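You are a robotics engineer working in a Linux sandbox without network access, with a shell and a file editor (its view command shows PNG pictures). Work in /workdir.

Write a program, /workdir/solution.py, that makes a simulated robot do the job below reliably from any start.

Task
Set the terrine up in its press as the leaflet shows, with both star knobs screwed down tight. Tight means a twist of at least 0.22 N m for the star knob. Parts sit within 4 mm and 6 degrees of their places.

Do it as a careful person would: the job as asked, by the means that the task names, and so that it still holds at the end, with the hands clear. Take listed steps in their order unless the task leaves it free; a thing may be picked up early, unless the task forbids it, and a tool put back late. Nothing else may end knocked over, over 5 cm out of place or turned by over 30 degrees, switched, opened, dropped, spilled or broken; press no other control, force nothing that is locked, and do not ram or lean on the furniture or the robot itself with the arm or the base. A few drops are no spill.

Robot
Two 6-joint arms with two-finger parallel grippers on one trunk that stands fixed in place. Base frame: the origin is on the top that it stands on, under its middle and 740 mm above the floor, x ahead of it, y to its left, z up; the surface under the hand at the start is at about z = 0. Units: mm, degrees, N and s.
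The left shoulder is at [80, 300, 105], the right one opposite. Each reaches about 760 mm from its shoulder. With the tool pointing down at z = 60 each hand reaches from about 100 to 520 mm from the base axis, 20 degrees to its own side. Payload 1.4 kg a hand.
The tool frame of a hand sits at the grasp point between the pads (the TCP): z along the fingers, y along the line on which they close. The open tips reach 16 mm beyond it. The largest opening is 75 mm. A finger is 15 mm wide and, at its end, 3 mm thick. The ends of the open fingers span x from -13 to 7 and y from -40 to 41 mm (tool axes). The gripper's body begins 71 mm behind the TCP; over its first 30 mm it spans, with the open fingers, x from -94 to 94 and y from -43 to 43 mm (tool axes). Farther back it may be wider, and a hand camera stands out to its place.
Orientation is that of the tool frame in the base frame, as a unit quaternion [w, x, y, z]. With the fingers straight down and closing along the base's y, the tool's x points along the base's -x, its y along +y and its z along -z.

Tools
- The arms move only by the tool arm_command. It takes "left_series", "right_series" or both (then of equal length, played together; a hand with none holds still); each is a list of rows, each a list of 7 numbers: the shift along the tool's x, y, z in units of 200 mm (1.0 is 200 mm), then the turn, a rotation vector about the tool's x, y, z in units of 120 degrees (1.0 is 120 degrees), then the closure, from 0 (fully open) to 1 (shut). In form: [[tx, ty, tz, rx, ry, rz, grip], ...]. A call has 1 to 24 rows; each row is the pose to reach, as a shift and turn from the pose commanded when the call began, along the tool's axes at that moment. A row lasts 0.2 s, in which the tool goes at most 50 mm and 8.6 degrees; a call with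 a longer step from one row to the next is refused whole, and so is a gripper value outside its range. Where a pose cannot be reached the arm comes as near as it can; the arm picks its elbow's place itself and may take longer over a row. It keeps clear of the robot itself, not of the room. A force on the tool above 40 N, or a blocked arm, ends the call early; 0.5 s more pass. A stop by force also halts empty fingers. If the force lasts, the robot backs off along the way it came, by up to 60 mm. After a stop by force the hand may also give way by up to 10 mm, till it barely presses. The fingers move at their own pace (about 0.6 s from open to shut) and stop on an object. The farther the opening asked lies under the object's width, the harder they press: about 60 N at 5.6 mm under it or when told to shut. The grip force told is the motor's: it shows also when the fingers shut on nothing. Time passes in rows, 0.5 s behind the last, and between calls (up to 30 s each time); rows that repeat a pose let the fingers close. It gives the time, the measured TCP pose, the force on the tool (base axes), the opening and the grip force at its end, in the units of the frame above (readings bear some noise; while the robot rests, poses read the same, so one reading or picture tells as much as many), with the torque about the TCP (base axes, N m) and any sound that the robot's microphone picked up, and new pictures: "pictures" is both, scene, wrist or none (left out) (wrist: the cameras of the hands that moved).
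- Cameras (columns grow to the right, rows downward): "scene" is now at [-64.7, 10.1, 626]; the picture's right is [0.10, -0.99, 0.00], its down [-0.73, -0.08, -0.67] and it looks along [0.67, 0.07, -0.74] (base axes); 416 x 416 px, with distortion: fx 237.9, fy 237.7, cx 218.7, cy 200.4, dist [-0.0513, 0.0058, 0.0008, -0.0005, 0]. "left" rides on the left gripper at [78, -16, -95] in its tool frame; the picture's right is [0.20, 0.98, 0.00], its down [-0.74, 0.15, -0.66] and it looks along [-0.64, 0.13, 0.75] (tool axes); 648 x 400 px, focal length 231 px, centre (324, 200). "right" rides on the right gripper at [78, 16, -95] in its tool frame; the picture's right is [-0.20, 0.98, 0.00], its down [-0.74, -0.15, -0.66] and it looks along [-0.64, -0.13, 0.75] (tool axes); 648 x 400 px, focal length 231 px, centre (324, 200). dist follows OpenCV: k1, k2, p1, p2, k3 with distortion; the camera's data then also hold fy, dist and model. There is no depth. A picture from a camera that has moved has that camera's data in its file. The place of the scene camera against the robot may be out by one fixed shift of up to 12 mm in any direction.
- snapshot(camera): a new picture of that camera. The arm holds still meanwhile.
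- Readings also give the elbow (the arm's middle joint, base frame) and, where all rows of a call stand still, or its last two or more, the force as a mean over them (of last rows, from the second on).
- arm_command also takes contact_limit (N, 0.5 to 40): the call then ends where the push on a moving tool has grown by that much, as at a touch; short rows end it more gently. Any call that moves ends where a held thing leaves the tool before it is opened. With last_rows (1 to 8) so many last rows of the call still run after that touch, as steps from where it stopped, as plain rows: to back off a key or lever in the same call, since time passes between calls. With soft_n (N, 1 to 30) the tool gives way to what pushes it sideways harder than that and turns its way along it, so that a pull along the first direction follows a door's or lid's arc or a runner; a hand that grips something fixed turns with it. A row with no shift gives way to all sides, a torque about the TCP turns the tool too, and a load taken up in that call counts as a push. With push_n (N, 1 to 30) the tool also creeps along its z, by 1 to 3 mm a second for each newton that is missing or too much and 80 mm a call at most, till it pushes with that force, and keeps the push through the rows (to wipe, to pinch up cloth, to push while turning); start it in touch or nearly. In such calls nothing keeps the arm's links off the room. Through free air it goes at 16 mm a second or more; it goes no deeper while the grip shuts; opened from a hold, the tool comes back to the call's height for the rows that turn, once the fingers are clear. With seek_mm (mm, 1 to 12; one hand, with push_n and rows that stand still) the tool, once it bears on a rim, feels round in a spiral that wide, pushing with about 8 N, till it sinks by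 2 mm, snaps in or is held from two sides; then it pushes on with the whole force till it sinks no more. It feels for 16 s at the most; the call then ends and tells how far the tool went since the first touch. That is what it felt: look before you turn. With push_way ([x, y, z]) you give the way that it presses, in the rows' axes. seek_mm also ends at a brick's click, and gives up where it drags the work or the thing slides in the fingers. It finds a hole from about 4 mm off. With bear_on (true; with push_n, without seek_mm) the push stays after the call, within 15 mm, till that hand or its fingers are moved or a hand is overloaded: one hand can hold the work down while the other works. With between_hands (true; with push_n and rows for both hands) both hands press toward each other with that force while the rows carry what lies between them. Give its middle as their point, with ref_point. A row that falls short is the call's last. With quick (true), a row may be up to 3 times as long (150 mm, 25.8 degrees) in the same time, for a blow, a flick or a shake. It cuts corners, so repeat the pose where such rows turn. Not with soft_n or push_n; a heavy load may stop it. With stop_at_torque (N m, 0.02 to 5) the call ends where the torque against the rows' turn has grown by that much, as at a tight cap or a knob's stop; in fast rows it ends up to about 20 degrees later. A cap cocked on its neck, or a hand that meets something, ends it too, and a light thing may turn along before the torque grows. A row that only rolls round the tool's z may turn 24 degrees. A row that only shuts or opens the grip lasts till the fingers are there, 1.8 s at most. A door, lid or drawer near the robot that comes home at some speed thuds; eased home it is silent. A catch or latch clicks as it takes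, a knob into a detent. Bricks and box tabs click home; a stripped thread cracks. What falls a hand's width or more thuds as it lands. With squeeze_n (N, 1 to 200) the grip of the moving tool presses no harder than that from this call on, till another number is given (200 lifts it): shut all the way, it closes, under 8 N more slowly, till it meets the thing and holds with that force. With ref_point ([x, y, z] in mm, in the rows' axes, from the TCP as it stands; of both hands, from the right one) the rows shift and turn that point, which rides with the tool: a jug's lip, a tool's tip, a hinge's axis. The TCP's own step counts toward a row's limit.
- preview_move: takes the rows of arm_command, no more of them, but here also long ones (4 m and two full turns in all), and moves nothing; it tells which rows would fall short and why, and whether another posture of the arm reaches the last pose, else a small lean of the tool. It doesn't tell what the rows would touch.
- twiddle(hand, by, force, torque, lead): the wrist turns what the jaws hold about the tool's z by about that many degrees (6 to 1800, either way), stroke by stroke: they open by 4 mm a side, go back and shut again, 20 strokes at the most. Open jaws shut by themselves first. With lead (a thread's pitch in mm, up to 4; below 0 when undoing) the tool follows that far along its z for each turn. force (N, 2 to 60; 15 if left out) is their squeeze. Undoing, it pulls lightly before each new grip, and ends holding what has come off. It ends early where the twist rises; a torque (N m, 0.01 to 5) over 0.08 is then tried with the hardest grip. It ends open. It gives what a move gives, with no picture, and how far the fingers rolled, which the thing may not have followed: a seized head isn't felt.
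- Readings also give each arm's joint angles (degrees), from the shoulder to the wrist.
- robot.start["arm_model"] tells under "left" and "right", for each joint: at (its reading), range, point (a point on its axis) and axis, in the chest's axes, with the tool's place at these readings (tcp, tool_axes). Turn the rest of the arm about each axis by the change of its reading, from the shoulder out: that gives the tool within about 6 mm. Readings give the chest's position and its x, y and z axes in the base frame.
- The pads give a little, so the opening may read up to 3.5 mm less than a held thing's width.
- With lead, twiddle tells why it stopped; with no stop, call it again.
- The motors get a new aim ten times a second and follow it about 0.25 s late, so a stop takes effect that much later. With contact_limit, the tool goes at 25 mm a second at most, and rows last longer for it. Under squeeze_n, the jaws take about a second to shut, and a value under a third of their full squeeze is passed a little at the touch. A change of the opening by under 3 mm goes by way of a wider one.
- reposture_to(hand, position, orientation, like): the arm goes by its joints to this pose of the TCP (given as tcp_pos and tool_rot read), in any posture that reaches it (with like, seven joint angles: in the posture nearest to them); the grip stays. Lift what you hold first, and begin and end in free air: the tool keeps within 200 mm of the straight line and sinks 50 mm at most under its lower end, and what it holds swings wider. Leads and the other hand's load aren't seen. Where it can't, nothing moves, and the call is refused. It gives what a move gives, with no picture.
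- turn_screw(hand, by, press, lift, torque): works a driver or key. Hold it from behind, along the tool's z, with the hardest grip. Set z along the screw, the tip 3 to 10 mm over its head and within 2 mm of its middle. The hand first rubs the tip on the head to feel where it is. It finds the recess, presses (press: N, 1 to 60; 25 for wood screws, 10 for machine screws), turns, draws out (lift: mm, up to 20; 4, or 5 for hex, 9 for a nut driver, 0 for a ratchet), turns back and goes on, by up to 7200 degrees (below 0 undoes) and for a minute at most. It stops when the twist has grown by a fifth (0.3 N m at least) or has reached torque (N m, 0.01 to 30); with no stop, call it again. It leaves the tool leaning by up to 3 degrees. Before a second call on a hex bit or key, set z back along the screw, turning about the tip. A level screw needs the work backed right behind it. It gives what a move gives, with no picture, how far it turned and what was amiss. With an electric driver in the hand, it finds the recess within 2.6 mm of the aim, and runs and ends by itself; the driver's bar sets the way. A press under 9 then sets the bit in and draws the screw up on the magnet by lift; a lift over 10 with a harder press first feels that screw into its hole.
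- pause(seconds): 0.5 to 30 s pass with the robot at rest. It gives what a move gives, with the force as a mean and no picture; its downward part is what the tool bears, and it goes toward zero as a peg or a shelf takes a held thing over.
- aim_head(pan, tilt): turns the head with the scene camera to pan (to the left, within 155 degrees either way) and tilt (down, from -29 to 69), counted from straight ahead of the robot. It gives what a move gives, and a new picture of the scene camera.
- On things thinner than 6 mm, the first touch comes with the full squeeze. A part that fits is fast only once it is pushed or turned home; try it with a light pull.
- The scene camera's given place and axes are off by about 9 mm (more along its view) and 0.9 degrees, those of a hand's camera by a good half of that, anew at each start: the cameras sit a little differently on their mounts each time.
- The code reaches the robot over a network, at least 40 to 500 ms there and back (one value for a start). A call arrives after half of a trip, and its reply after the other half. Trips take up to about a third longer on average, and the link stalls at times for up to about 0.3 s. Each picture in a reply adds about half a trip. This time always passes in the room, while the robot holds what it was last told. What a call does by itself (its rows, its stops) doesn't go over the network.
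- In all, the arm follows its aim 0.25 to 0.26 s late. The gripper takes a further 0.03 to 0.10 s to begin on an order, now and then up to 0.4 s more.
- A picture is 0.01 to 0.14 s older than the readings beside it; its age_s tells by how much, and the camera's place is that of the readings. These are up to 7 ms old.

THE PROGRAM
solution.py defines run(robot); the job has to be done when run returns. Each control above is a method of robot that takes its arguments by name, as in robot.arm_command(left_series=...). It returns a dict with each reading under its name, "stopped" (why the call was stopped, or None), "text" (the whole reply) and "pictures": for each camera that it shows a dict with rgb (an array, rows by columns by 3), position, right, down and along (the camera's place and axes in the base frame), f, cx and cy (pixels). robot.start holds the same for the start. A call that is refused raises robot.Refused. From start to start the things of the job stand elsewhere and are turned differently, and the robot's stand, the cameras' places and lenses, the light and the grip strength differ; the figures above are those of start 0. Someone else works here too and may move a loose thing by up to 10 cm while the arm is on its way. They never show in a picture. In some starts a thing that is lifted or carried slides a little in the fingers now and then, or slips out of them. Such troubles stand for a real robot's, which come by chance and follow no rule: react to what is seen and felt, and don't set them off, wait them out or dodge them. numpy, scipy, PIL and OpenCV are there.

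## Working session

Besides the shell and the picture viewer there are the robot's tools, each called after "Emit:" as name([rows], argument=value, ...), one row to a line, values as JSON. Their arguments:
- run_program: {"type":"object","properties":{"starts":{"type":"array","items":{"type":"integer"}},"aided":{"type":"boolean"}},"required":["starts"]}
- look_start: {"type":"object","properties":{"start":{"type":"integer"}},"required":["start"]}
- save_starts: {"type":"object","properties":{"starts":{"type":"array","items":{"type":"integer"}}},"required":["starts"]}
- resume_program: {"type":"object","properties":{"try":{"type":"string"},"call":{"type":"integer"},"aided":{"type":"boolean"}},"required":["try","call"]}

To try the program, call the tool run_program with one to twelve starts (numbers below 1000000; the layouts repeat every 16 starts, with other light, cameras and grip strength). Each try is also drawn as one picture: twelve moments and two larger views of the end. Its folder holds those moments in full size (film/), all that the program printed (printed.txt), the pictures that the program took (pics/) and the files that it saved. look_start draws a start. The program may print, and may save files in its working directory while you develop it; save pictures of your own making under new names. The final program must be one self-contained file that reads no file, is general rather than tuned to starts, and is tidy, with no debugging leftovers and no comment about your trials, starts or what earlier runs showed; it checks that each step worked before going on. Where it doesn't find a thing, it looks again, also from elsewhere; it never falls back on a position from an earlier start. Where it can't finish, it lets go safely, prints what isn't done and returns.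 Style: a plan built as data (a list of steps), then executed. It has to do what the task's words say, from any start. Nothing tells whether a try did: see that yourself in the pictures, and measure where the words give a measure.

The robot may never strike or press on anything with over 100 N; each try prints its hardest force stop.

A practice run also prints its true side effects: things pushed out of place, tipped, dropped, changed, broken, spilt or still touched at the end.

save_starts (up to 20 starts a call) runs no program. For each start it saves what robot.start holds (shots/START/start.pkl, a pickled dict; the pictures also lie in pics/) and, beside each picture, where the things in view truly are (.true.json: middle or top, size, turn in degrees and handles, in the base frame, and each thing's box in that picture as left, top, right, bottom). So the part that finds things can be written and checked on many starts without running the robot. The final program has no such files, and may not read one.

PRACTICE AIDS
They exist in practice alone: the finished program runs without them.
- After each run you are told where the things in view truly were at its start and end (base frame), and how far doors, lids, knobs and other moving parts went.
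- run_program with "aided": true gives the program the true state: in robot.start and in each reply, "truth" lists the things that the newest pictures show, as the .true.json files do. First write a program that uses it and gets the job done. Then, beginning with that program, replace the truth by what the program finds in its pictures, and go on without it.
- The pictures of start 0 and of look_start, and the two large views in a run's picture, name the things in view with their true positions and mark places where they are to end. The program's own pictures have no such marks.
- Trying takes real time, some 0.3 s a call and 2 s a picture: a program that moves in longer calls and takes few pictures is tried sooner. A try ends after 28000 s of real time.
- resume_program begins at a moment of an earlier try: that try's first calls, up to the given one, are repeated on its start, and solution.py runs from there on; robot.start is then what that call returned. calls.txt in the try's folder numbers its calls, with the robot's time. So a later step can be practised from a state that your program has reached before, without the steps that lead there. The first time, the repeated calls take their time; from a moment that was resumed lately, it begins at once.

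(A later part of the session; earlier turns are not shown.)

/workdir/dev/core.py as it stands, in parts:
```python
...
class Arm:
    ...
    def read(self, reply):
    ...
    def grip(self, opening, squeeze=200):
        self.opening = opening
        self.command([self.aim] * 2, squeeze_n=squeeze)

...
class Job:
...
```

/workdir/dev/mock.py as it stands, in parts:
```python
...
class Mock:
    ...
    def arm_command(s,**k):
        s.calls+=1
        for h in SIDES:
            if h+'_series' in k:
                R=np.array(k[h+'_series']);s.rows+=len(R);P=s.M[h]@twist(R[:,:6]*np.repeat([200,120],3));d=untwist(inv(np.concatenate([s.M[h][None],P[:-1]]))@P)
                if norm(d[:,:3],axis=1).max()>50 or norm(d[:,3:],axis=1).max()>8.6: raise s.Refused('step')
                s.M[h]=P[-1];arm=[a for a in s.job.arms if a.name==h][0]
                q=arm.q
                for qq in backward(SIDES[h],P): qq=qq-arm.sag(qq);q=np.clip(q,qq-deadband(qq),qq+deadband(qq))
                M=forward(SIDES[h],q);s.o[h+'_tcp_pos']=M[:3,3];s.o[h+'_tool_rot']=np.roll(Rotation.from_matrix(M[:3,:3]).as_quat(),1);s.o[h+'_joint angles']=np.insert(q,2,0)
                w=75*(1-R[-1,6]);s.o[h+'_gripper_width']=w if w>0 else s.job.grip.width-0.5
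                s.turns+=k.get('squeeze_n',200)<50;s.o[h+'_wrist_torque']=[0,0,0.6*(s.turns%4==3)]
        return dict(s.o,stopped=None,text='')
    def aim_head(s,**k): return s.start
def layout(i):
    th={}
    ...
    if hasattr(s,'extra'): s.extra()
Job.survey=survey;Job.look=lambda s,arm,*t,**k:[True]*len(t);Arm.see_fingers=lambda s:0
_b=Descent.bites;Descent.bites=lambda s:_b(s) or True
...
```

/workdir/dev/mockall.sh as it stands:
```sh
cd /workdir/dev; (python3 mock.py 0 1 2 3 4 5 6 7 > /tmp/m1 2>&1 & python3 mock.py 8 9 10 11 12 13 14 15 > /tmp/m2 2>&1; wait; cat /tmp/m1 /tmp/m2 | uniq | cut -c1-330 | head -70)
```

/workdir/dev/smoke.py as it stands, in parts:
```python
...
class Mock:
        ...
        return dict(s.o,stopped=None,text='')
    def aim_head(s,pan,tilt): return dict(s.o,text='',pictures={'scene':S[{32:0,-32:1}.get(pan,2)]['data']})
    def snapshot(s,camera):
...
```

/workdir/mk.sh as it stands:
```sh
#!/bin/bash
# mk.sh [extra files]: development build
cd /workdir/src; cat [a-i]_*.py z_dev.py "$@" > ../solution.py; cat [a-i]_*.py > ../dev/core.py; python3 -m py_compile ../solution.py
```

```bash
cd /workdir; python3 - <<'E'
import re
p='dev/mock.py';s=open(p).read()
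s=s.replace("s.job.grip.width-0.5","arm.grasp.grip.width-0.5")
s=s.replace("    def aim_head(s,**k): return s.start","    def aim_head(s,**k): return s.start\n    def reposture_to(s,**k): return dict(s.o,stopped=None,text='')")
s=s.replace("Job.survey=survey;","Job.calibrate=lambda s,arm:s.calibrated.add(arm);Job.survey=survey;")
open(p,'w').write(s)
p='dev/smoke.py';s=open(p).read()
s=s.replace("    def aim_head(s,pan,tilt)","    def reposture_to(s,**k): return dict(s.o,stopped=None,text='')\n    def aim_head(s,pan,tilt)")
open(p,'w').write(s)
E
./mk.sh; time bash dev/mockall.sh; time ./py dev/smoke.py 2>&1 | tail -20 | cut -c1-200; cat src/c_vision.py
```

```text
tray l 15/12 | mould l 30/18 | plate r 23/24 | block r 11/18 | block r 13/18 | bar r 36/30 | knob r 13/18 | turn r 7/18 | knob l 34/42 | turn l 20/36 | The terrine is in its press and both knobs are tight.
== start 0 calls 175 rows 1511 cpu 5
tray r 15/0 | relay 21 mould l 12/30 | mould r 13/0 | plate r 29/30 | block r 12/18 | block r 13/12 | bar r 23/18 | knob r 14/18 | turn r 8/18 | knob r 17/24 | turn r 11/24 | The terrine is in its press and both knobs are tight.
== start 1 calls 189 rows 1710 cpu 6
tray l 14/12 | mould l 10/0 | plate r 16/18 | block r 13/24 | block r 12/12 | bar r 20/18 | knob l 17/18 | turn l 7/18 | knob r 21/24 | turn r 7/18 | The terrine is in its press and both knobs are tight.
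== start 2 calls 177 rows 1558 cpu 4
tray l 15/12 | mould l 33/18 | plate r 43/48 | block l 17/24 | block l 30/42 | bar l 33/36 | knob r 34/42 | turn r 20/36 | knob l 20/24 | turn l 11/24 | The terrine is in its press and both knobs are tight.
== start 3 calls 188 rows 1732 cpu 5
tray l 18/12 | relay 57 mould l 42/25 | mould r 13/0 | plate r 18/24 | block r 12/18 | block r 12/12 | bar r 20/18 | knob r 25/36 | turn l 15/18 | knob r 16/18 | turn r 7/18 | The terrine is in its press and both knobs are tight.
== start 4 calls 197 rows 1795 cpu 6
tray l 19/6 | relay 33 mould l 21/42 | mould l 10/0 | plate r 26/30 | block r 14/24 | block l 15/18 | bar l 19/18 | knob l 21/30 | turn l 15/30 | knob r 16/18 | turn r 7/18 | The terrine is in its press and both knobs are tight.
== start 5 calls 195 rows 1736 cpu 6
tray l 14/6 | mould l 32/18 | plate r 29/30 | block l 15/18 | block l 16/6 | bar l 19/12 | knob l 13/18 | turn l 7/18 | knob r 20/18 | turn r 8/18 | The terrine is in its press and both knobs are tight.
== start 6 calls 181 rows 1624 cpu 5
tray l 15/12 | mould l 32/18 | plate r 26/30 | block r 13/18 | block r 19/30 | bar l 36/36 | knob r 20/24 | turn r 11/24 | knob l 20/24 | turn l 9/18 | The terrine is in its press and both knobs are tight.
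== start 7 calls 182 rows 1639 cpu 4
tray l 15/6 | mould l 31/18 | plate r 26/30 | block l 17/24 | block r 18/24 | bar l 20/12 | knob l 30/42 | turn l 19/36 | knob r 28/36 | turn l 14/18 | The terrine is in its press and both knobs are tight.
== start 8 calls 190 rows 1713 cpu 5
tray l 14/6 | mould l 9/0 | plate r 18/18 | block l 15/18 | block r 19/12 | bar l 21/12 | knob l 13/18 | turn l 7/18 | knob l 14/18 | turn l 7/18 | The terrine is in its press and both knobs are tight.
== start 9 calls 182 rows 1665 cpu 5
tray l 19/0 | relay 20 mould l 8/6 | mould r 12/0 | plate r 13/12 | block r 11/12 | block r 12/18 | bar r 22/24 | knob r 14/18 | turn r 7/18 | knob r 16/18 | turn r 8/18 | The terrine is in its press and both knobs are tight.
== start 10 calls 184 rows 1576 cpu 6
tray l 18/12 | mould l 33/8 | plate r 15/12 | block r 11/12 | block r 11/18 | bar r 17/12 | knob r 17/24 | turn r 11/24 | knob r 13/18 | turn r 6/18 | The terrine is in its press and both knobs are tight.
== start 11 calls 177 rows 1531 cpu 5
tray l 16/6 | mould l 21/6 | plate r 26/24 | block l 14/18 | block r 15/18 | bar l 23/18 | knob l 14/18 | turn l 7/18 | knob r 21/24 | turn r 11/18 | The terrine is in its press and both knobs are tight.
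== start 12 calls 186 rows 1718 cpu 5
tray r 14/12 | relay 28 mould l 17/36 | mould r 12/0 | plate r 12/12 | block r 11/18 | block r 12/12 | bar r 18/12 | knob r 15/18 | turn r 8/18 | knob r 13/18 | turn r 6/18 | The terrine is in its press and both knobs are tight.
== start 13 calls 184 rows 1594 cpu 6
tray l 14/6 | mould l 12/6 | plate l 14/18 | block l 11/18 | block r 16/24 | bar r 22/18 | knob r 17/24 | turn r 10/18 | knob l 24/30 | turn l 9/18 | The terrine is in its press and both knobs are tight.
== start 14 calls 173 rows 1504 cpu 4
tray r 19/24 | relay 25 mould l 14/30 | mould r 14/0 | plate r 13/12 | block r 11/18 | block r 12/12 | bar r 18/12 | knob r 16/18 | turn r 7/18 | knob r 13/18 | turn r 7/18 | The terrine is in its press and both knobs are tight.
== start 15 calls 185 rows 1630 cpu 6
[26] To place the tray: the press is not where it was thought to be.
[49] To place the tray: the press is not where it was thought to be.
[52] Not done: place the tray, place the mould, place the plate, place the block, place the block, place the bar, fasten the knob, fast
[52] real 62 cpu 62


# ---------------------------------------------------------------- pictures

RANDOM = np.random.default_rng(0)
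# How each contrast mixes red, green and blue, in pictures scaled so that the table's wood is (1, 1, 1).
MIXES = np.array([(0, 0, 0.7), (-0.55, -0.45, 0), (-0.72, -0.3, 0.33), (1.6, -1.6, 0), (0.33, 0.33, 0.33),
                  (-0.5, 0, 0.5)], np.float32)
FAINT = 0.035  # the slope per pixel at which an edge counts half
SWELL = 0.5  # pixels by which a picture may show things too large or small
Fit = namedtuple("Fit", "offset information support length")


def wood_colour(rgb):
    """The commonest warm colour of a picture."""
    image = cv2.GaussianBlur(rgb.astype(np.float32), (0, 0), 1) + 4
    red, yellow = np.log(image[..., 0] / image[..., 1]), np.log(image[..., 1] / image[..., 2])
    warm = (red + yellow > 0.33) & (red + yellow < 1.2) & (image[..., 0] > 70) & (red > 0) & (yellow > 0)
    counts, marks, _ = np.histogram2d(red[warm], yellow[warm], 60, [[0, 0.9], [0, 0.9]])
    i, j = np.unravel_index(cv2.GaussianBlur(counts, (0, 0), 1.5).argmax(), counts.shape)
    return np.median(image[warm & (abs(red - marks[i]) < 0.07) & (abs(yellow - marks[j]) < 0.12)], 0)


def ramp(value, none, full):
    return np.clip((value - none) / (full - none), 0, 1)


def likeness(colours, tint):
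    """How far colours, taken against the wood, are grey or white (LIGHT), DARK, BLUE or ORANGE."""
    red, green, blue = np.moveaxis(np.log(colours + 0.03), -1, 0)
    cool, bright = blue - red, colours.mean(-1)
    if tint == LIGHT:
        grey = ramp(cool, 0.1, 0.26) * ramp(cool, 0.85, 0.6) * ramp(2 * green - red - blue, 0.4, 0.2)
        return grey * ramp(bright, 0.3, 0.5)
    if tint == DARK:
        return ramp(bright, 0.55, 0.3) * ramp(cool, 1.2, 0.7)
    if tint == BLUE:
        return ramp(cool, 0.5, 0.85) * ramp(blue - green, 0.15, 0.35)
    return ramp(red - green, 0.08, 0.22)


def pick(image, pixels):
    pixels = pixels.astype(np.float32)
    return cv2.remap(image, pixels[..., 0], pixels[..., 1], cv2.INTER_LINEAR, borderMode=cv2.BORDER_REPLICATE)


class Picture:
    """One camera picture, with its colours taken against the table's wood."""

    def __init__(self, data, wood):
        self.data, self.size = data, np.array(data["rgb"].shape[1::-1])
        axes = np.array([data["right"], data["down"], data["along"]], float).T
        self.pose = frame(Rotation.from_matrix(axes).as_matrix(), data["position"])
        self.image = cv2.GaussianBlur((data["rgb"] / wood).astype(np.float32), (0, 0), 0.6)
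        self.covered = np.zeros(self.image.shape[:2], np.uint8)
        self.fields, self.joints = {}, None

    def project(self, points):
        """Pixels of points given in the camera's frame."""
        data, depth = self.data, np.maximum(points[..., 2], 5)
        x, y = np.clip(points[..., 0] / depth, -2, 2), np.clip(points[..., 1] / depth, -2, 2)
        if data.get("dist") is not None:
            k1, k2, p1, p2, k3 = data["dist"][:5]
            r = x * x + y * y
            swell = 1 + r * (k1 + r * (k2 + r * k3))
            x, y = (x * swell + 2 * p1 * x * y + p2 * (r + 2 * x * x),
                    y * swell + 2 * p2 * x * y + p1 * (r + 2 * y * y))
        return np.stack([data["f"] * x + data["cx"], data.get("fy", data["f"]) * y + data["cy"]], -1) - 0.5

    def index(self, pixels):
        pixels = np.clip(pixels + 0.5, 0, self.size - 1).astype(int)
        return pixels[..., 1], pixels[..., 0]

    def shows(self, pixels):
        return ((pixels > 2) & (pixels < self.size - 3)).all(-1) & (self.covered[self.index(pixels)] == 0)

    def cover(self, points, margin):
        """Takes the hull of some points out of the picture."""
        hull = cv2.convexHull(self.project(points).round().astype(np.int32))
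        cv2.fillConvexPoly(self.covered, hull, 1)
        cv2.polylines(self.covered, [hull], True, 1, 2 * margin)

    def field(self, contrast, blur):
        """Blurred directions of one contrast's edges, as complex numbers; for metal the angle is doubled."""
        if (contrast, blur) not in self.fields:
            level = cv2.GaussianBlur(self.image.mean(2), (0, 0), 2) + 0.2
            slopes = []
            for mix in MIXES[[METAL, COOL] if contrast == METAL else [contrast]]:
                mixed = self.image @ mix
                slopes.append((cv2.Sobel(mixed, -1, 1, 0) + 1j * cv2.Sobel(mixed, -1, 0, 1)) / (-8 * level))
            power = sum(abs(slope) ** 2 for slope in slopes)
            field = sum(slope ** 2 for slope in slopes) if contrast == METAL else slopes[0] * np.sqrt(power)
            field = field / (power + (1.5 * FAINT) ** 2) * (self.covered == 0)
            self.fields[contrast, blur] = (cv2.GaussianBlur(field.real, (0, 0), blur)
                                           + 1j * cv2.GaussianBlur(field.imag, (0, 0), blur))
        return self.fields[contrast, blur]

    def edges_near(self, pixels, outward, contrasts, reach):
        """For each model point: how far out the likeliest edge lies, and how clear it is."""
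        steps = np.arange(-reach - 1, reach + 1.1, 0.5)
        line = pixels[:, None] + outward[:, None] * steps[:, None]
        along = (outward[:, ::-1] * (1, -1))[:, None]
        colours = sum(pick(self.image, line + k * along) for k in (-1, 0, 1)) / 3
        drop = (colours[:, :-2] - colours[:, 2:]) / (colours.mean((1, 2), keepdims=True) + 0.2)
        slope = np.where((contrasts == METAL)[:, None], np.hypot(drop @ MIXES[METAL], drop @ MIXES[COOL]),
                         np.maximum((drop * MIXES[contrasts][:, None]).sum(2), 0))
        before, here, after = slope[:, :-2], slope[:, 1:-1], slope[:, 2:]
        places = steps[2:-2] + np.clip((before - after) / np.minimum(before - 2 * here + after, -1e-9) / 4, -0.3, 0.3)
        clear = (here >= before) * (here > after) * here ** 2 / (here ** 2 + FAINT ** 2)
        clear = clear * np.minimum(here / 0.15, 1) ** 0.3 * np.exp(-(places / (0.4 * reach)) ** 2 / 2)
        if BLUE in contrasts:
            inside = colours[:, np.maximum(np.arange(len(steps) - 4) - 4, 0)]
            clear *= ramp(inside[..., 2] / (inside[..., 0] + 0.01), 1.3, 1.7)
        best = np.arange(len(pixels)), clear.argmax(1)
        return places[best], clear[best]


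class Sighting:
    """Fits a shape to one picture.  seen is its expected pose before the camera and spread the covariance
    of that pose in its own axes; others lists the (shape, pose before the camera) that may hide it."""

    def __init__(self, picture, shape, seen, spread, others=()):
        self.picture, self.shape, self.seen, self.spread, self.others = picture, shape, seen, spread, others

    def visible(self, offset):
        """The edge points in view: their places, pixels, outward normals, lengths in pixels and contrasts."""
        pose = self.seen @ twist(offset)
        eye = inv(pose)[:3, 3]
        points, runs, contrasts = self.shape.edges(eye)
        before = put(pose, points)
        pixels = self.picture.project(before)
        keep = (before[:, 2] > 30) & self.picture.shows(pixels)
        beyond = eye + (points - eye) * np.where(np.isin(contrasts, (DARK, BLUE)), 2, 1)[:, None]
        keep[keep] = ~self.shape.hides(eye, beyond[keep])
        for shape, other in self.others:
            keep[keep] = ~shape.hides(inv(other)[:3, 3], put(inv(other), before[keep]), 0.8)
        points, pixels = points[keep], pixels[keep]
        along = self.picture.project(put(pose, points + runs[keep] / 10)) - pixels
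        lengths = norm(along, axis=1) + 1e-9
        return points, pixels, along[:, ::-1] * (-1, 1) / lengths[:, None], lengths * 10, contrasts[keep]

    def guesses(self):
        """Offsets to start from: where the pose is uncertain, the best of many random ones."""
        points, pixels, outward, lengths, contrasts = self.visible(np.zeros(6))
        if len(points) < 8:
            return [], 0
        few = slice(None, None, 1 + len(points) // 120)
        points, pixels, normals, contrasts = points[few], pixels[few], outward[few] @ (1, 1j), contrasts[few]
        root = np.linalg.cholesky(self.spread)

        def project(offsets):
            return self.picture.project(put(self.seen @ twist(offsets), points))

        stray = np.sqrt(((project(root.T) - pixels) ** 2).sum(0).mean())
        best, scale = np.zeros((1, 6)), 1.3
        while stray * scale > 1.2:
            blur = float(np.clip(round(stray * scale / 4), 1, 5))
            count = int(np.clip(400 * stray * scale, 1000, 6000))
            draws = best[RANDOM.integers(len(best), size=count)] + RANDOM.normal(size=(count, 6)) * scale
            rows, columns = self.picture.index(project(draws @ root.T))
            score = np.zeros(count)
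            for contrast in set(contrasts):
                some = contrasts == contrast
                wanted = np.conj(normals[some] ** (2 if contrast == METAL else 1))
                found = self.picture.field(contrast, blur)[rows[:, some], columns[:, some]]
                score += np.maximum((found * wanted).real, 0) @ lengths[few][some]
            score *= np.exp(-0.006 * (draws ** 2).sum(1))
            best, scale = draws[np.argsort(-score)[:25]], scale / 3.5
        starts = []
        for offset in np.r_[best @ root.T]:
            if len(starts) < 3 and all(abs(project(offset) - project(start)).max() > 2 for start in starts):
                starts.append(offset)
        return starts + [np.zeros(6)] * bool(1 < stray < 6), stray

    def refine(self, offset):
        """Moves the shape onto the edges nearby, which may all seem a little swollen or shrunk.

        The support is the share of its edges that are found; ends and sides count alike, however long they are.
        """
        prior, state = np.diag(np.full(7, 1 / SWELL ** 2)), np.r_[offset, 0]
        prior[:6, :6] = np.linalg.inv(self.spread)
        for reach in (5, 4, 3, 2.5, 2, 2):
            points, pixels, outward, lengths, contrasts = self.visible(state[:6])
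            if len(points) < 8:
                return None
            misses, clear = self.picture.edges_near(pixels + outward * state[6], outward, contrasts, reach)
            nudged = self.picture.project(put(self.seen @ twist(state[:6] + np.eye(6) * 0.01), points))
            slopes = np.vstack([((nudged - pixels) * outward).sum(2) / 0.01, np.ones(len(points))])
            weighted = slopes * (clear * lengths / 4)
            known = weighted @ slopes.T
            state = state + np.linalg.solve(known + prior, weighted @ misses - prior @ state)
        information = known[:6, :6] - np.outer(known[6, :6], known[6, :6]) / (known + prior)[6, 6]
        shares = lengths * slopes[:2] ** 2 / ((slopes[:2] ** 2).sum(0) + 1e-9) + 10 * lengths / lengths.sum()
        return Fit(state[:6], information, np.mean(shares @ clear / shares.sum(1)), lengths.sum())

    def fit(self):
        fits = [fit for fit in map(self.refine, self.guesses()[0]) if fit]
        prior = np.linalg.inv(self.spread)
        return max(fits, key=lambda fit: fit.support - 0.004 * fit.offset @ prior @ fit.offset, default=None)
real	0m45.243s
user	1m27.065s
sys	0m2.393s

real	1m2.757s
user	1m0.631s
sys	0m1.858s
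```

Emit:
run_program(starts=[60,61,62,63,64,65,66,67,68,69,70,71], aided=true)

```text
start 60: the program ran to its end; ended at 1124 s after 404 calls; force stops 0; side effects: none; picture: runs/020_start60/film.png
truly, at the start (base frame, mm): terrine press middle [404.0, 83.0, 67.0], turned -92.0 degrees; drip tray middle [228.0, 351.0, 10.0], turned 132.0 degrees; terrine mould middle [531.0, 273.0, 30.0], turned 93.0 degrees; pressing plate middle [492.0, -226.0, 18.0], turned 95.0 degrees; bridge bar middle [294.0, 86.0, 6.0], turned -87.0 degrees; pusher block middle [427.0, -137.0, 20.0], turned 171.0 degrees; pusher block middle [231.0, -92.0, 20.0], turned -70.0 degrees; star knob middle [157.0, 109.0, 12.0], turned 148.0 degrees; star knob middle [201.0, -200.0, 12.0], turned -172.0 degrees; tart shell middle [357.0, -387.0, 12.0], turned 124.0 degrees; salmon cone middle [463.0, -418.0, 49.0], turned 90.0 degrees; tart shell middle [277.0, -387.0, 12.0], turned 90.0 degrees; pastry tray middle [317.0, -427.0, 6.0], turned -90.0 degrees; salmon cone middle [463.0, -482.0, 49.0], turned 90.0 degrees; tart shell middle [357.0, -467.0, 12.0], turned 141.0 degrees; cone stand middle [495.0, -450.0, 15.0], turned -90.0 degrees
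truly, at the end (base frame, mm): terrine press middle [404.0, 83.0, 67.0], turned -92.0 degrees; drip tray middle [405.0, 81.0, 21.0], turned 87.0 degrees; terrine mould middle [404.0, 81.0, 45.0], turned 87.0 degrees; pressing plate middle [405.0, 81.0, 78.0], turned 88.0 degrees; bridge bar middle [404.0, 82.0, 116.0], turned 88.0 degrees; pusher block middle [402.0, 33.0, 90.0], turned -175.0 degrees; pusher block middle [406.0, 130.0, 90.0], turned -43.0 degrees; star knob middle [400.0, -35.0, 134.0], turned 104.0 degrees; star knob middle [409.0, 200.0, 134.0], turned -95.0 degrees
[52] To place the mould: the left arm stopped: stopped in row 11 (left hand): the held thing left the tool; the commanded pose is now t
[404] The terrine is in its press and both knobs are tight.
[404] real 2554 cpu 62

start 61: the program ran to its end; ended at 1205 s after 450 calls; force stops 0; side effects: none; picture: runs/020_start61/film.png
truly, at the start (base frame, mm): terrine press middle [383.0, -185.0, 67.0], turned -99.0 degrees; drip tray middle [210.0, 97.0, 10.0], turned 139.0 degrees; terrine mould middle [563.0, 175.0, 30.0], turned -87.0 degrees; pressing plate middle [468.0, -436.0, 18.0], turned 173.0 degrees; bridge bar middle [254.0, -149.0, 6.0], turned -88.0 degrees; pusher block middle [502.0, -331.0, 20.0], turned -109.0 degrees; pusher block middle [491.0, -165.0, 20.0], turned 14.0 degrees; star knob middle [157.0, -109.0, 12.0], turned -172.0 degrees; star knob middle [278.0, -438.0, 12.0], turned 72.0 degrees; pump spout middle [405.0, 552.0, 36.0], turned -90.0 degrees; terrine press leaflet middle [680.0, -147.0, 133.0], turned -91.0 degrees; tart shell middle [357.0, -587.0, 12.0], turned 124.0 degrees; tart shell middle [277.0, -587.0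, 12.0], turned 90.0 degrees; salmon cone middle [463.0, -618.0, 49.0], turned 90.0 degrees; drying block middle [405.0, 630.0, 10.0], turned -90.0 degrees; avocado cone middle [527.0, -618.0, 49.0], turned 90.0 degrees
truly, at the end (base frame, mm): terrine press middle [382.0, -185.0, 67.0], turned -99.0 degrees; drip tray middle [381.0, -184.0, 21.0], turned 81.0 degrees; terrine mould middle [382.0, -183.0, 45.0], turned -99.0 degrees; pressing plate middle [381.0, -185.0, 78.0], turned -99.0 degrees; bridge bar middle [382.0, -185.0, 116.0], turned -99.0 degrees; pusher block middle [373.0, -233.0, 90.0], turned -87.0 degrees; pusher block middle [387.0, -137.0, 90.0], turned 67.0 degrees; star knob middle [400.0, -68.0, 134.0], turned 146.0 degrees; star knob middle [364.0, -302.0, 134.0], turned 178.0 degrees
[450] The terrine is in its press and both knobs are tight.
[450] real 2767 cpu 57

start 62: the program ran to its end; ended at 1122 s after 416 calls; force stops 0; side effects: none; picture: runs/020_start62/film.png
truly, at the start (base frame, mm): terrine press middle [313.0, 103.0, 67.0], turned -3.0 degrees; drip tray middle [235.0, 288.0, 10.0], turned 43.0 degrees; terrine mould middle [491.0, 343.0, 30.0], turned 61.0 degrees; pressing plate middle [375.0, -86.0, 18.0], turned -6.0 degrees; bridge bar middle [167.0, -191.0, 6.0], turned -92.0 degrees; pusher block middle [394.0, -177.0, 20.0], turned -48.0 degrees; pusher block middle [225.0, -134.0, 20.0], turned 114.0 degrees; star knob middle [237.0, -235.0, 12.0], turned 145.0 degrees; star knob middle [437.0, -301.0, 12.0], turned 97.0 degrees; salmon cone middle [413.0, -468.0, 49.0], turned 90.0 degrees; avocado cone middle [477.0, -468.0, 49.0], turned 90.0 degrees; tart shell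 middle [307.0, -437.0, 12.0], turned 124.0 degrees; cone stand middle [445.0, -500.0, 15.0], turned -90.0 degrees; salmon cone middle [413.0, -532.0, 49.0], turned 90.0 degrees; pastry tray middle [267.0, -477.0, 6.0], turned -90.0 degrees; avocado cone middle [477.0, -532.0, 49.0], turned 90.0 degrees
truly, at the end (base frame, mm): terrine press middle [313.0, 103.0, 67.0], turned -3.0 degrees; drip tray middle [313.0, 102.0, 21.0], turned -4.0 degrees; terrine mould middle [314.0, 102.0, 45.0], turned -4.0 degrees; pressing plate middle [313.0, 102.0, 78.0], turned -4.0 degrees; bridge bar middle [313.0, 102.0, 116.0], turned -4.0 degrees; pusher block middle [264.0, 105.0, 90.0], turned 8.0 degrees; pusher block middle [360.0, 99.0, 90.0], turned 21.0 degrees; star knob middle [431.0, 96.0, 134.0], turned -173.0 degrees; star knob middle [195.0, 109.0, 134.0], turned 146.0 degrees; tart shell middle [227.0, -517.0, 12.0], turned 107.0 degrees; tart shell middle [227.0, -437.0, 12.0], turned 90.0 degrees
[63] To place the plate: the plate is not where it was thought to be.
[159] To place the bar: the right arm stopped: stopped in row 10 (right hand): the held thing left the tool; the commanded pose is now t
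[416] The terrine is in its press and both knobs are tight.
[416] real 2596 cpu 65

start 63: the program ran to its end; ended at 1125 s after 403 calls; force stops 0; side effects: none; picture: runs/020_start63/film.png
truly, at the start (base frame, mm): terrine press middle [390.0, -157.0, 67.0], turned -89.0 degrees; drip tray middle [406.0, 124.0, 10.0], turned -86.0 degrees; terrine mould middle [556.0, 178.0, 30.0], turned -75.0 degrees; pressing plate middle [518.0, -260.0, 18.0], turned 76.0 degrees; bridge bar middle [184.0, 27.0, 6.0], turned -60.0 degrees; pusher block middle [405.0, -408.0, 20.0], turned -39.0 degrees; pusher block middle [256.0, -246.0, 20.0], turned -133.0 degrees; star knob middle [227.0, -149.0, 12.0], turned 33.0 degrees; pump spout middle [405.0, 552.0, 36.0], turned -90.0 degrees; terrine press leaflet middle [683.0, -168.0, 133.0], turned -89.0 degrees; tart shell middle [357.0, -587.0, 12.0], turned 124.0 degrees; tart shell middle [277.0, -587.0, 12.0], turned 90.0 degrees; salmon cone middle [463.0, -618.0, 49.0], turned 90.0 degrees; drying block middle [405.0, 630.0, 10.0], turned -90.0 degrees; avocado cone middle [527.0, -618.0, 49.0], turned 90.0 degrees; pastry tray middle [317.0, -627.0, 6.0], turned -90.0 degrees
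truly, at the end (base frame, mm): terrine press middle [390.0, -157.0, 67.0], turned -90.0 degrees; drip tray middle [389.0, -156.0, 21.0], turned -90.0 degrees; terrine mould middle [390.0, -157.0, 45.0], turned -90.0 degrees; pressing plate middle [390.0, -157.0, 78.0], turned 91.0 degrees; bridge bar middle [390.0, -156.0, 116.0], turned -90.0 degrees; pusher block middle [389.0, -110.0, 90.0], turned 22.0 degrees; pusher block middle [390.0, -205.0, 90.0], turned -103.0 degrees; star knob middle [389.0, -39.0, 134.0], turned -33.0 degrees; star knob middle [391.0, -275.0, 134.0], turned 120.0 degrees
[403] The terrine is in its press and both knobs are tight.
[403] real 2580 cpu 57

start 64: the program ran to its end; ended at 1243 s after 390 calls; force stops 0; side effects: none; picture: runs/020_start64/film.png
truly, at the start (base frame, mm): terrine press middle [380.0, 17.0, 67.0], turned -2.0 degrees; drip tray middle [287.0, 258.0, 10.0], turned 164.0 degrees; terrine mould middle [557.0, 241.0, 30.0], turned -169.0 degrees; pressing plate middle [565.0, -399.0, 18.0], turned 59.0 degrees; bridge bar middle [553.0, -83.0, 6.0], turned -92.0 degrees; pusher block middle [465.0, -233.0, 20.0], turned -140.0 degrees; pusher block middle [399.0, -230.0, 20.0], turned 143.0 degrees; star knob middle [405.0, -93.0, 12.0], turned -155.0 degrees; star knob middle [290.0, -199.0, 12.0], turned -136.0 degrees; tart shell middle [357.0, -487.0, 12.0], turned 124.0 degrees; salmon cone middle [463.0, -518.0, 49.0], turned 90.0 degrees; tart shell middle [277.0, -487.0, 12.0], turned 90.0 degrees; avocado cone middle [527.0, -518.0, 49.0], turned 90.0 degrees; pastry tray middle [317.0, -527.0, 6.0], turned -90.0 degrees; cone stand middle [495.0, -550.0, 15.0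], turned -90.0 degrees; tart shell middle [357.0, -567.0, 12.0], turned 141.0 degrees
truly, at the end (base frame, mm): terrine press middle [380.0, 17.0, 67.0], turned -2.0 degrees; drip tray middle [380.0, 18.0, 21.0], turned 178.0 degrees; terrine mould middle [379.0, 17.0, 45.0], turned 178.0 degrees; pressing plate middle [380.0, 17.0, 78.0], turned 178.0 degrees; bridge bar middle [380.0, 17.0, 116.0], turned 178.0 degrees; star knob middle [262.0, 22.0, 134.0], turned -119.0 degrees; star knob middle [498.0, 13.0, 134.0], turned -66.0 degrees
[390] The terrine is in its press and both knobs are tight.
[390] real 2772 cpu 54

start 65: the program ran to its end; ended at 1271 s after 479 calls; force stops 0; side effects: none; picture: runs/020_start65/film.png
truly, at the start (base frame, mm): terrine press middle [459.0, -220.0, 67.0], turned -70.0 degrees; drip tray middle [173.0, -28.0, 10.0], turned -48.0 degrees; terrine mould middle [559.0, 82.0, 30.0], turned 171.0 degrees; pressing plate middle [571.0, -526.0, 18.0], turned -172.0 degrees; bridge bar middle [315.0, -229.0, 6.0], turned -86.0 degrees; pusher block middle [205.0, -267.0, 20.0], turned -112.0 degrees; pusher block middle [390.0, -556.0, 20.0], turned 131.0 degrees; star knob middle [368.0, -435.0, 12.0], turned 162.0 degrees; star knob middle [285.0, -566.0, 12.0], turned -60.0 degrees; tart shell middle [277.0, -687.0, 12.0], turned 90.0 degrees; pump spout middle [405.0, 452.0, 36.0], turned -90.0 degrees; pastry tray middle [317.0, -727.0, 6.0], turned -90.0 degrees; tart shell middle [277.0, -767.0, 12.0], turned 107.0 degrees; tart shell middle [357.0, -687.0, 12.0], turned 124.0 degrees; drying block middle [405.0, 530.0, 10.0], turned -90.0 degrees; salmon cone middle [463.0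, -718.0, 49.0], turned 90.0 degrees
truly, at the end (base frame, mm): terrine press middle [459.0, -220.0, 67.0], turned -70.0 degrees; drip tray middle [459.0, -219.0, 21.0], turned -70.0 degrees; terrine mould middle [459.0, -218.0, 45.0], turned -70.0 degrees; pressing plate middle [458.0, -218.0, 78.0], turned -70.0 degrees; bridge bar middle [459.0, -220.0, 116.0], turned 110.0 degrees; pusher block middle [475.0, -263.0, 90.0], turned 10.0 degrees; pusher block middle [440.0, -174.0, 90.0], turned -179.0 degrees; star knob middle [500.0, -330.0, 134.0], turned -148.0 degrees; star knob middle [418.0, -109.0, 134.0], turned 14.0 degrees
[101] To place the plate: the plate is not where it was thought to be.
[124] To place the plate: the plate has slid in the fingers.
[151] To place the plate: the plate is not where it was thought to be.
[479] The terrine is in its press and both knobs are tight.
[479] real 2847 cpu 83

start 66: the program ran to its end; ended at 1117 s after 403 calls; force stops 0; side effects: none; picture: runs/020_start66/film.png
truly, at the start (base frame, mm): terrine press middle [365.0, 39.0, 67.0], turned -95.0 degrees; drip tray middle [256.0, 421.0, 10.0], turned 109.0 degrees; terrine mould middle [410.0, 237.0, 30.0], turned -3.0 degrees; pressing plate middle [551.0, -223.0, 18.0], turned 6.0 degrees; bridge bar middle [172.0, 99.0, 6.0], turned 59.0 degrees; pusher block middle [451.0, -135.0, 20.0], turned 77.0 degrees; pusher block middle [314.0, -217.0, 20.0], turned -86.0 degrees; star knob middle [499.0, 23.0, 12.0], turned -34.0 degrees; star knob middle [273.0, -160.0, 12.0], turned -144.0 degrees; tart shell middle [357.0, -387.0, 12.0], turned 124.0 degrees; salmon cone middle [463.0, -418.0, 49.0], turned 90.0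 degrees; tart shell middle [277.0, -387.0, 12.0], turned 90.0 degrees; pastry tray middle [317.0, -427.0, 6.0], turned -90.0 degrees; salmon cone middle [463.0, -482.0, 49.0], turned 90.0 degrees; tart shell middle [357.0, -467.0, 12.0], turned 141.0 degrees; cone stand middle [495.0, -450.0, 15.0], turned -90.0 degrees
truly, at the end (base frame, mm): terrine press middle [364.0, 39.0, 67.0], turned -95.0 degrees; drip tray middle [364.0, 38.0, 21.0], turned -96.0 degrees; terrine mould middle [365.0, 37.0, 45.0], turned -96.0 degrees; pressing plate middle [365.0, 37.0, 78.0], turned 85.0 degrees; bridge bar middle [365.0, 39.0, 116.0], turned 85.0 degrees; pusher block middle [360.0, -10.0, 90.0], turned 72.0 degrees; pusher block middle [368.0, 84.0, 90.0], turned 14.0 degrees; star knob middle [376.0, 156.0, 134.0], turned 45.0 degrees; star knob middle [353.0, -79.0, 134.0], turned -66.0 degrees
[21] To place the tray: the tray is not where it was thought to be.
[403] The terrine is in its press and both knobs are tight.
[403] real 2545 cpu 65

start 67: the program ran to its end; ended at 1199 s after 418 calls; force stops 0; side effects: none; picture: runs/020_start67/film.png
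truly, at the start (base frame, mm): terrine press middle [490.0, 87.0, 67.0], turned 92.0 degrees; drip tray middle [277.0, 238.0, 10.0], turned 16.0 degrees; terrine mould middle [570.0, 393.0, 30.0], turned 38.0 degrees; pressing plate middle [534.0, -308.0, 18.0], turned -35.0 degrees; bridge bar middle [342.0, 8.0, 6.0], turned 88.0 degrees; pusher block middle [353.0, -265.0, 20.0], turned -168.0 degrees; pusher block middle [265.0, 5.0, 20.0], turned 16.0 degrees; star knob middle [218.0, -110.0, 12.0], turned 35.0 degrees; star knob middle [270.0, -205.0, 12.0], turned 23.0 degrees; tart shell middle [357.0, -387.0, 12.0], turned 124.0 degrees; salmon cone middle [463.0, -418.0, 49.0], turned 90.0 degrees; tart shell middle [277.0, -387.0, 12.0], turned 90.0 degrees; pastry tray middle [317.0, -427.0, 6.0], turned -90.0 degrees; salmon cone middle [463.0, -482.0, 49.0], turned 90.0 degrees; tart shell middle [357.0, -467.0, 12.0], turned 141.0 degrees; cone stand middle [495.0, -450.0, 15.0], turned -90.0 degrees
truly, at the end (base frame, mm): terrine press middle [490.0, 87.0, 67.0], turned 92.0 degrees; drip tray middle [491.0, 86.0, 21.0], turned -88.0 degrees; terrine mould middle [491.0, 88.0, 45.0], turned -88.0 degrees; pressing plate middle [490.0, 87.0, 78.0], turned 92.0 degrees; bridge bar middle [491.0, 87.0, 116.0], turned -88.0 degrees; pusher block middle [491.0, 39.0, 90.0], turned -91.0 degrees; pusher block middle [487.0, 136.0, 90.0], turned 33.0 degrees; star knob middle [485.0, 205.0, 134.0], turned 102.0 degrees; star knob middle [495.0, -31.0, 134.0], turned 98.0 degrees
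[42] To place the mould: the mould is not where it was thought to be.
[418] The terrine is in its press and both knobs are tight.
[418] real 2709 cpu 68

start 68: the program ran to its end; ended at 1205 s after 426 calls; force stops 0; side effects: none; picture: runs/020_start68/film.png
truly, at the start (base frame, mm): terrine press middle [393.0, -66.0, 67.0], turned -91.0 degrees; drip tray middle [380.0, 241.0, 10.0], turned 95.0 degrees; terrine mould middle [648.0, 221.0, 30.0], turned -77.0 degrees; pressing plate middle [562.0, -437.0, 18.0], turned 131.0 degrees; bridge bar middle [186.0, -124.0, 6.0], turned 49.0 degrees; pusher block middle [345.0, -372.0, 20.0], turned -35.0 degrees; pusher block middle [251.0, -301.0, 20.0], turned 34.0 degrees; star knob middle [375.0, -271.0, 12.0], turned -27.0 degrees; star knob middle [468.0, -321.0, 12.0], turned -49.0 degrees; tart shell middle [357.0, -537.0, 12.0], turned 124.0 degrees; salmon cone middle [463.0, -568.0, 49.0], turned 90.0 degrees; tart shell middle [277.0, -537.0, 12.0], turned 90.0 degrees; avocado cone middle [527.0, -568.0, 49.0], turned 90.0 degrees; pastry tray middle [317.0, -577.0, 6.0], turned -90.0 degrees; pump spout middle [405.0, 602.0, 36.0], turned -90.0 degrees; cone stand middle [495.0, -600.0, 15.0], turned -90.0 degrees
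truly, at the end (base frame, mm): terrine press middle [393.0, -66.0, 67.0], turned -91.0 degrees; drip tray middle [393.0, -66.0, 21.0], turned 89.0 degrees; terrine mould middle [393.0, -65.0, 45.0], turned 89.0 degrees; pressing plate middle [393.0, -65.0, 78.0], turned -91.0 degrees; bridge bar middle [393.0, -66.0, 116.0], turned 89.0 degrees; pusher block middle [392.0, -113.0, 90.0], turned 25.0 degrees; pusher block middle [393.0, -18.0, 90.0], turned 168.0 degrees; star knob middle [391.0, -184.0, 134.0], turned 20.0 degrees; star knob middle [395.0, 52.0, 134.0], turned -27.0 degrees
[178] To place the bar: the right arm stopped: stopped in row 12 (right hand): the held thing left the tool; the commanded pose is now t
[426] The terrine is in its press and both knobs are tight.
[426] real 2715 cpu 62

start 69: the program ran to its end; ended at 1203 s after 415 calls; force stops 0; side effects: none; picture: runs/020_start69/film.png
truly, at the start (base frame, mm): terrine press middle [297.0, -34.0, 67.0], turned -171.0 degrees; drip tray middle [472.0, 339.0, 10.0], turned -90.0 degrees; terrine mould middle [600.0, 422.0, 30.0], turned 68.0 degrees; pressing plate middle [599.0, -249.0, 18.0], turned -55.0 degrees; bridge bar middle [211.0, 220.0, 6.0], turned 84.0 degrees; pusher block middle [408.0, 97.0, 20.0], turned -130.0 degrees; pusher block middle [456.0, 81.0, 20.0], turned -79.0 degrees; star knob middle [507.0, 157.0, 12.0], turned 29.0 degrees; star knob middle [351.0, -176.0, 12.0], turned -3.0 degrees; salmon cone middle [463.0, -368.0, 49.0], turned 90.0 degrees; tart shell middle [357.0, -337.0, 12.0], turned 124.0 degrees; avocado cone middle [527.0, -368.0, 49.0], turned 90.0 degrees; salmon cone middle [463.0, -432.0, 49.0],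 turned 90.0 degrees; pastry tray middle [317.0, -377.0, 6.0], turned -90.0 degrees; tart shell middle [277.0, -337.0, 12.0], turned 90.0 degrees; tart shell middle [357.0, -417.0, 12.0], turned 141.0 degrees
truly, at the end (base frame, mm): terrine press middle [297.0, -34.0, 67.0], turned -171.0 degrees; drip tray middle [297.0, -34.0, 21.0], turned 9.0 degrees; terrine mould middle [298.0, -34.0, 45.0], turned 9.0 degrees; pressing plate middle [296.0, -34.0, 78.0], turned 9.0 degrees; bridge bar middle [298.0, -34.0, 116.0], turned 9.0 degrees; pusher block middle [249.0, -42.0, 90.0], turned -76.0 degrees; pusher block middle [343.0, -26.0, 90.0], turned -85.0 degrees; star knob middle [180.0, -52.0, 134.0], turned -46.0 degrees; star knob middle [414.0, -16.0, 134.0], turned -35.0 degrees
[415] The terrine is in its press and both knobs are tight.
[415] real 2672 cpu 56

start 70: the program ran to its end; ended at 426 s after 197 calls; force stops 0; side effects: none; picture: runs/020_start70/film.png
truly, at the start (base frame, mm): terrine press middle [352.0, 148.0, 67.0], turned -106.0 degrees; drip tray middle [195.0, 441.0, 10.0], turned 96.0 degrees; terrine mould middle [577.0, 431.0, 30.0], turned -157.0 degrees; pressing plate middle [463.0, -209.0, 18.0], turned 125.0 degrees; bridge bar middle [205.0, 126.0, 6.0], turned -95.0 degrees; pusher block middle [77.0, -23.0, 20.0], turned -50.0 degrees; pusher block middle [367.0, -55.0, 20.0], turned 45.0 degrees; star knob middle [116.0, 113.0, 12.0], turned 179.0 degrees; star knob middle [343.0, -186.0, 12.0], turned 11.0 degrees; salmon cone middle [413.0, -368.0, 49.0], turned 90.0 degrees; avocado cone middle [477.0, -368.0, 49.0], turned 90.0 degrees; tart shell middle [307.0, -337.0, 12.0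], turned 124.0 degrees; salmon cone middle [413.0, -432.0, 49.0], turned 90.0 degrees; cone stand middle [445.0, -400.0, 15.0], turned -90.0 degrees; avocado cone middle [477.0, -432.0, 49.0], turned 90.0 degrees; tart shell middle [307.0, -417.0, 12.0], turned 141.0 degrees
truly, at the end (base frame, mm): terrine press middle [352.0, 148.0, 67.0], turned -106.0 degrees; drip tray middle [351.0, 147.0, 21.0], turned -106.0 degrees; terrine mould middle [352.0, 148.0, 45.0], turned 74.0 degrees; pressing plate middle [352.0, 147.0, 78.0], turned -106.0 degrees; bridge bar middle [350.0, 148.0, 128.0], turned -105.0 degrees; pusher block middle [364.0, 194.0, 90.0], turned 24.0 degrees; pusher block middle [339.0, 101.0, 90.0], turned 59.0 degrees; star knob middle [116.0, 113.0, 12.0], turned 179.0 degrees; star knob middle [343.0, -186.0, 12.0], turned 11.0 degrees; tart shell middle [227.0, -417.0, 12.0], turned 107.0 degrees; tart shell middle [227.0, -337.0, 12.0], turned 90.0 degrees
[165] To place the bar: the bar has slid in the fingers.
[168] To place the bar: there is no room to put the bar down.
[170] To place the bar: there is no room to put the bar down.
[172] To place the bar: there is no room to put the bar down.
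[174] To place the bar: there is no room to put the bar down.
[176] To place the bar: there is no room to put the bar down.
[178] To place the bar: there is no room to put the bar down.
[180] To place the bar: there is no room to put the bar down.
[182] To place the bar: there is no room to put the bar down.
[184] To place the bar: there is no room to put the bar down.
[197] Not done: place the bar, fasten the knob, fasten the knob.
[197] real 914 cpu 54

start 71: the program ran to its end; ended at 1571 s after 869 calls; force stops 0; side effects: none; picture: runs/020_start71/film.png
truly, at the start (base frame, mm): terrine press middle [458.0, 21.0, 67.0], turned 90.0 degrees; drip tray middle [305.0, 319.0, 10.0], turned 152.0 degrees; terrine mould middle [494.0, 326.0, 30.0], turned -64.0 degrees; pressing plate middle [449.0, -224.0, 18.0], turned -76.0 degrees; bridge bar middle [264.0, 11.0, 6.0], turned 90.0 degrees; pusher block middle [345.0, 3.0, 20.0], turned -41.0 degrees; pusher block middle [290.0, -263.0, 20.0], turned 35.0 degrees; star knob middle [345.0, 82.0, 12.0], turned -4.0 degrees; star knob middle [184.0, -98.0, 12.0], turned -113.0 degrees; tart shell middle [357.0, -387.0, 12.0], turned 124.0 degrees; salmon cone middle [463.0, -418.0, 49.0], turned 90.0 degrees; tart shell middle [277.0, -387.0, 12.0], turned 90.0 degrees; pastry tray middle [317.0, -427.0, 6.0], turned -90.0 degrees; salmon cone middle [463.0, -482.0, 49.0], turned 90.0 degrees; tart shell middle [357.0, -467.0, 12.0], turned 141.0 degrees; cone stand middle [495.0, -450.0, 15.0], turned -90.0 degrees
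truly, at the end (base frame, mm): terrine press middle [458.0, 21.0, 67.0], turned 90.0 degrees; drip tray middle [457.0, 20.0, 21.0], turned 90.0 degrees; terrine mould middle [458.0, 21.0, 45.0], turned -90.0 degrees; pressing plate middle [457.0, 19.0, 78.0], turned -89.0 degrees; bridge bar middle [557.0, 8.0, 6.0], turned 102.0 degrees; pusher block middle [458.0, -28.0, 90.0], turned -39.0 degrees; pusher block middle [456.0, 67.0, 90.0], turned 141.0 degrees; star knob middle [345.0, 82.0, 12.0], turned -4.0 degrees; star knob middle [184.0, -98.0, 12.0], turned -113.0 degrees
[216] To place the bar: the bar does not go in.
[292] To place the bar: the bar does not go in.
[382] To place the bar: the bar does not go in.
[459] To place the bar: the bar does not go in.
[534] To place the bar: the bar does not go in.
[619] To place the bar: the bar does not go in.
[696] To place the bar: the bar does not go in.
[773] To place the bar: the bar does not go in.
[860] To place the bar: the bar does not go in.
[864] To place the bar: the left arm stopped: stopped in row 4 (left hand): the held thing left the tool; the commanded pose is now the 
[869] Not done: place the bar, fasten the knob, fasten the knob.
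[869] real 3450 cpu 127
```

```bash
cd /workdir; grep -n "CHOOSE bar" runs/020_start70/say.txt | head -3; awk '/CHOOSE bar/{f=1} f' runs/020_start70/say.txt | cut -c1-250 | head -50
```

```text
204:[153] CHOOSE bar 18.62 ('left', (0, 0, 1, 0), array([  0., -12.,   0.])) 0.1s
[153] CHOOSE bar 18.62 ('left', (0, 0, 1, 0), array([  0., -12.,   0.])) 0.1s
[156]    obs left bar OK s0.82 l472 [ 0.7 -0.3  0.2 -0.  -0.1 -0.3] wide s0.82 at [208.2 118.4   6. ] err [ 3.2 -7.6  0. ] yaw -1.5 tilt 0
[158]    obs left bar OK s0.80 l533 [ 0.1  0.2 -0.1  0.  -0.1 -0. ] wide s0.81 at [208.2 118.5   6. ] err [ 3.2 -7.5 -0. ] yaw -1.6 tilt 0
[163]    obs left bar* OK s0.72 l440 [-0.2 -0.1 -0.3 -0.1 -0.1 -0.3] wide s0.73 wide s0.72 wide s0.73 at [208.8 118.6  30.3] err [ 3.8 -7.4  0.3] yaw -1.7 tilt 0
[165]    obs left press OK s0.56 l175 [ 1.1  0.3 -0.5  0.1 -0.2  0. ] wide s0.59 at [356.7 137.4  66.8] err [  4.7 -10.6  -0.2] yaw -1.0 tilt 0
[165]    obs left bar* OK s0.61 l446 [-0.1  0.1 -0.2  0.  -0.3 -0.1] wide s0.50 wide s0.48 wide s0.74 [16.2 -1.7  3.6 -0.5  4.2  1.3] at [349.6 122.6 157.6] err [ -1.4 -23.4   3.6] yaw 0.4 tilt 0
[165] PRINT To place the bar: the bar has slid in the fingers.
[166]       mv free_hands.withdraw.glide [-14.7   3.3  72.4  -3.3  -3.4   2. ] F [-0.7, -0.2, -3.9] w 27.6
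[167]    obs left bar* OK s0.67 l442 [-7.4 -1.2  3.1 -0.8  0.7  0.2] wide s0.66 wide s0.66 wide s0.58 at [349.4 131.5 191.8] err [ -0.6 -15.5   7.8] yaw 0.4 tilt 4
[168] PRINT To place the bar: there is no room to put the bar down.
[169]    obs left bar* OK s0.67 l452 [-3.7 -0.4  1.  -0.1 -0.1 -0.1] wide s0.70 wide s0.70 wide s0.70 at [350.  135.1 193.2] err [ -0.  -12.9   9.2] yaw 0.3 tilt 4
[170] PRINT To place the bar: there is no room to put the bar down.
[171]    obs left bar* OK s0.71 l448 [-1.1 -0.3  1.1 -0.   0.4  0.2] wide s0.71 wide s0.70 wide s0.71 at [350.  136.1 194.5] err [ -0.  -11.9  10.5] yaw 0.6 tilt 4
[172] PRINT To place the bar: there is no room to put the bar down.
[173]    obs left bar* OK s0.71 l443 [-1.3 -0.1  0.2  0.  -0.1 -0. ] wide s0.72 wide s0.70 wide s0.69 at [350.2 137.5 194.9] err [  0.2 -10.5   9.9] yaw 0.5 tilt 4
[174] PRINT To place the bar: there is no room to put the bar down.
[175]    obs left bar* OK s0.71 l456 [-1.2 -0.1  0.2  0.  -0.1 -0. ] wide s0.71 wide s0.71 wide s0.72 at [350.4 138.6 195.3] err [ 0.4 -9.4 10.3] yaw 0.5 tilt 4
[176] PRINT To place the bar: there is no room to put the bar down.
[177]    obs left bar* OK s0.71 l442 [-0.7 -0.1  0.4  0.1  0.1  0.1] wide s0.72 wide s0.70 wide s0.71 at [350.5 139.2 195.9] err [ 0.5 -8.8 10.9] yaw 0.6 tilt 4
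[178] PRINT To place the bar: there is no room to put the bar down.
[179]    obs left bar* OK s0.72 l444 [-0.6 -0.1  0.2  0.   0.   0. ] wide s0.72 wide s0.69 wide s0.71 at [350.6 139.9 196.1] err [ 0.6 -8.1 11.1] yaw 0.6 tilt 4
[180] PRINT To place the bar: there is no room to put the bar down.
[181]    obs left bar* OK s0.71 l446 [-0.4 -0.   0.1  0.  -0.   0. ] wide s0.72 wide s0.72 wide s0.71 at [350.8 140.5 196.5] err [ 0.8 -7.5 11.5] yaw 0.6 tilt 4
[182] PRINT To place the bar: there is no room to put the bar down.
[183]    obs left bar* OK s0.72 l447 [-0.6 -0.1  0.1  0.  -0.  -0. ] wide s0.69 wide s0.70 wide s0.69 at [350.8 141.1 196.7] err [ 0.8 -6.9 11.7] yaw 0.5 tilt 4
[184] PRINT To place the bar: there is no room to put the bar down.
[185]    obs left bar* OK s0.70 l446 [-0.7  0.1 -0.3  0.  -0.3 -0.1] wide s0.70 wide s0.69 wide s0.69 at [351.1 141.9 196.6] err [ 1.1 -6.1 11.6] yaw 0.4 tilt 4
[187]    obs left bar* OK s0.70 l442 [-0.6  0.   0.1  0.   0.   0. ] wide s0.70 wide s0.69 wide s0.71 at [351.2 142.4 196.7] err [ 1.2 -5.6 11.7] yaw 0.4 tilt 4
[189]    obs left bar* OK s0.69 l444 [-0.8 -0.1  0.2  0.1  0.  -0. ] wide s0.68 wide s0.69 wide s0.69 at [351.4 143.2 197.1] err [ 1.4 -4.8 12.1] yaw 0.4 tilt 4
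[192]    REPLY: stopped in row 9 (left hand): the force on the tool changed by as much as was asked; the commanded pose now lies on the row's line, as far along as the tool got ["stopped in row 9 (left hand): the force on the tool changed by as much 
[192]       mv run.run.stand_down [ 4.   6.3 22.2 -7.6 -3.6  1.9] F [-0.5, 0.1, -1.3] w 27.6
[197] PRINT Not done: place the bar, fasten the knob, fasten the knob.
[197] PRINT real 914 cpu 54
```

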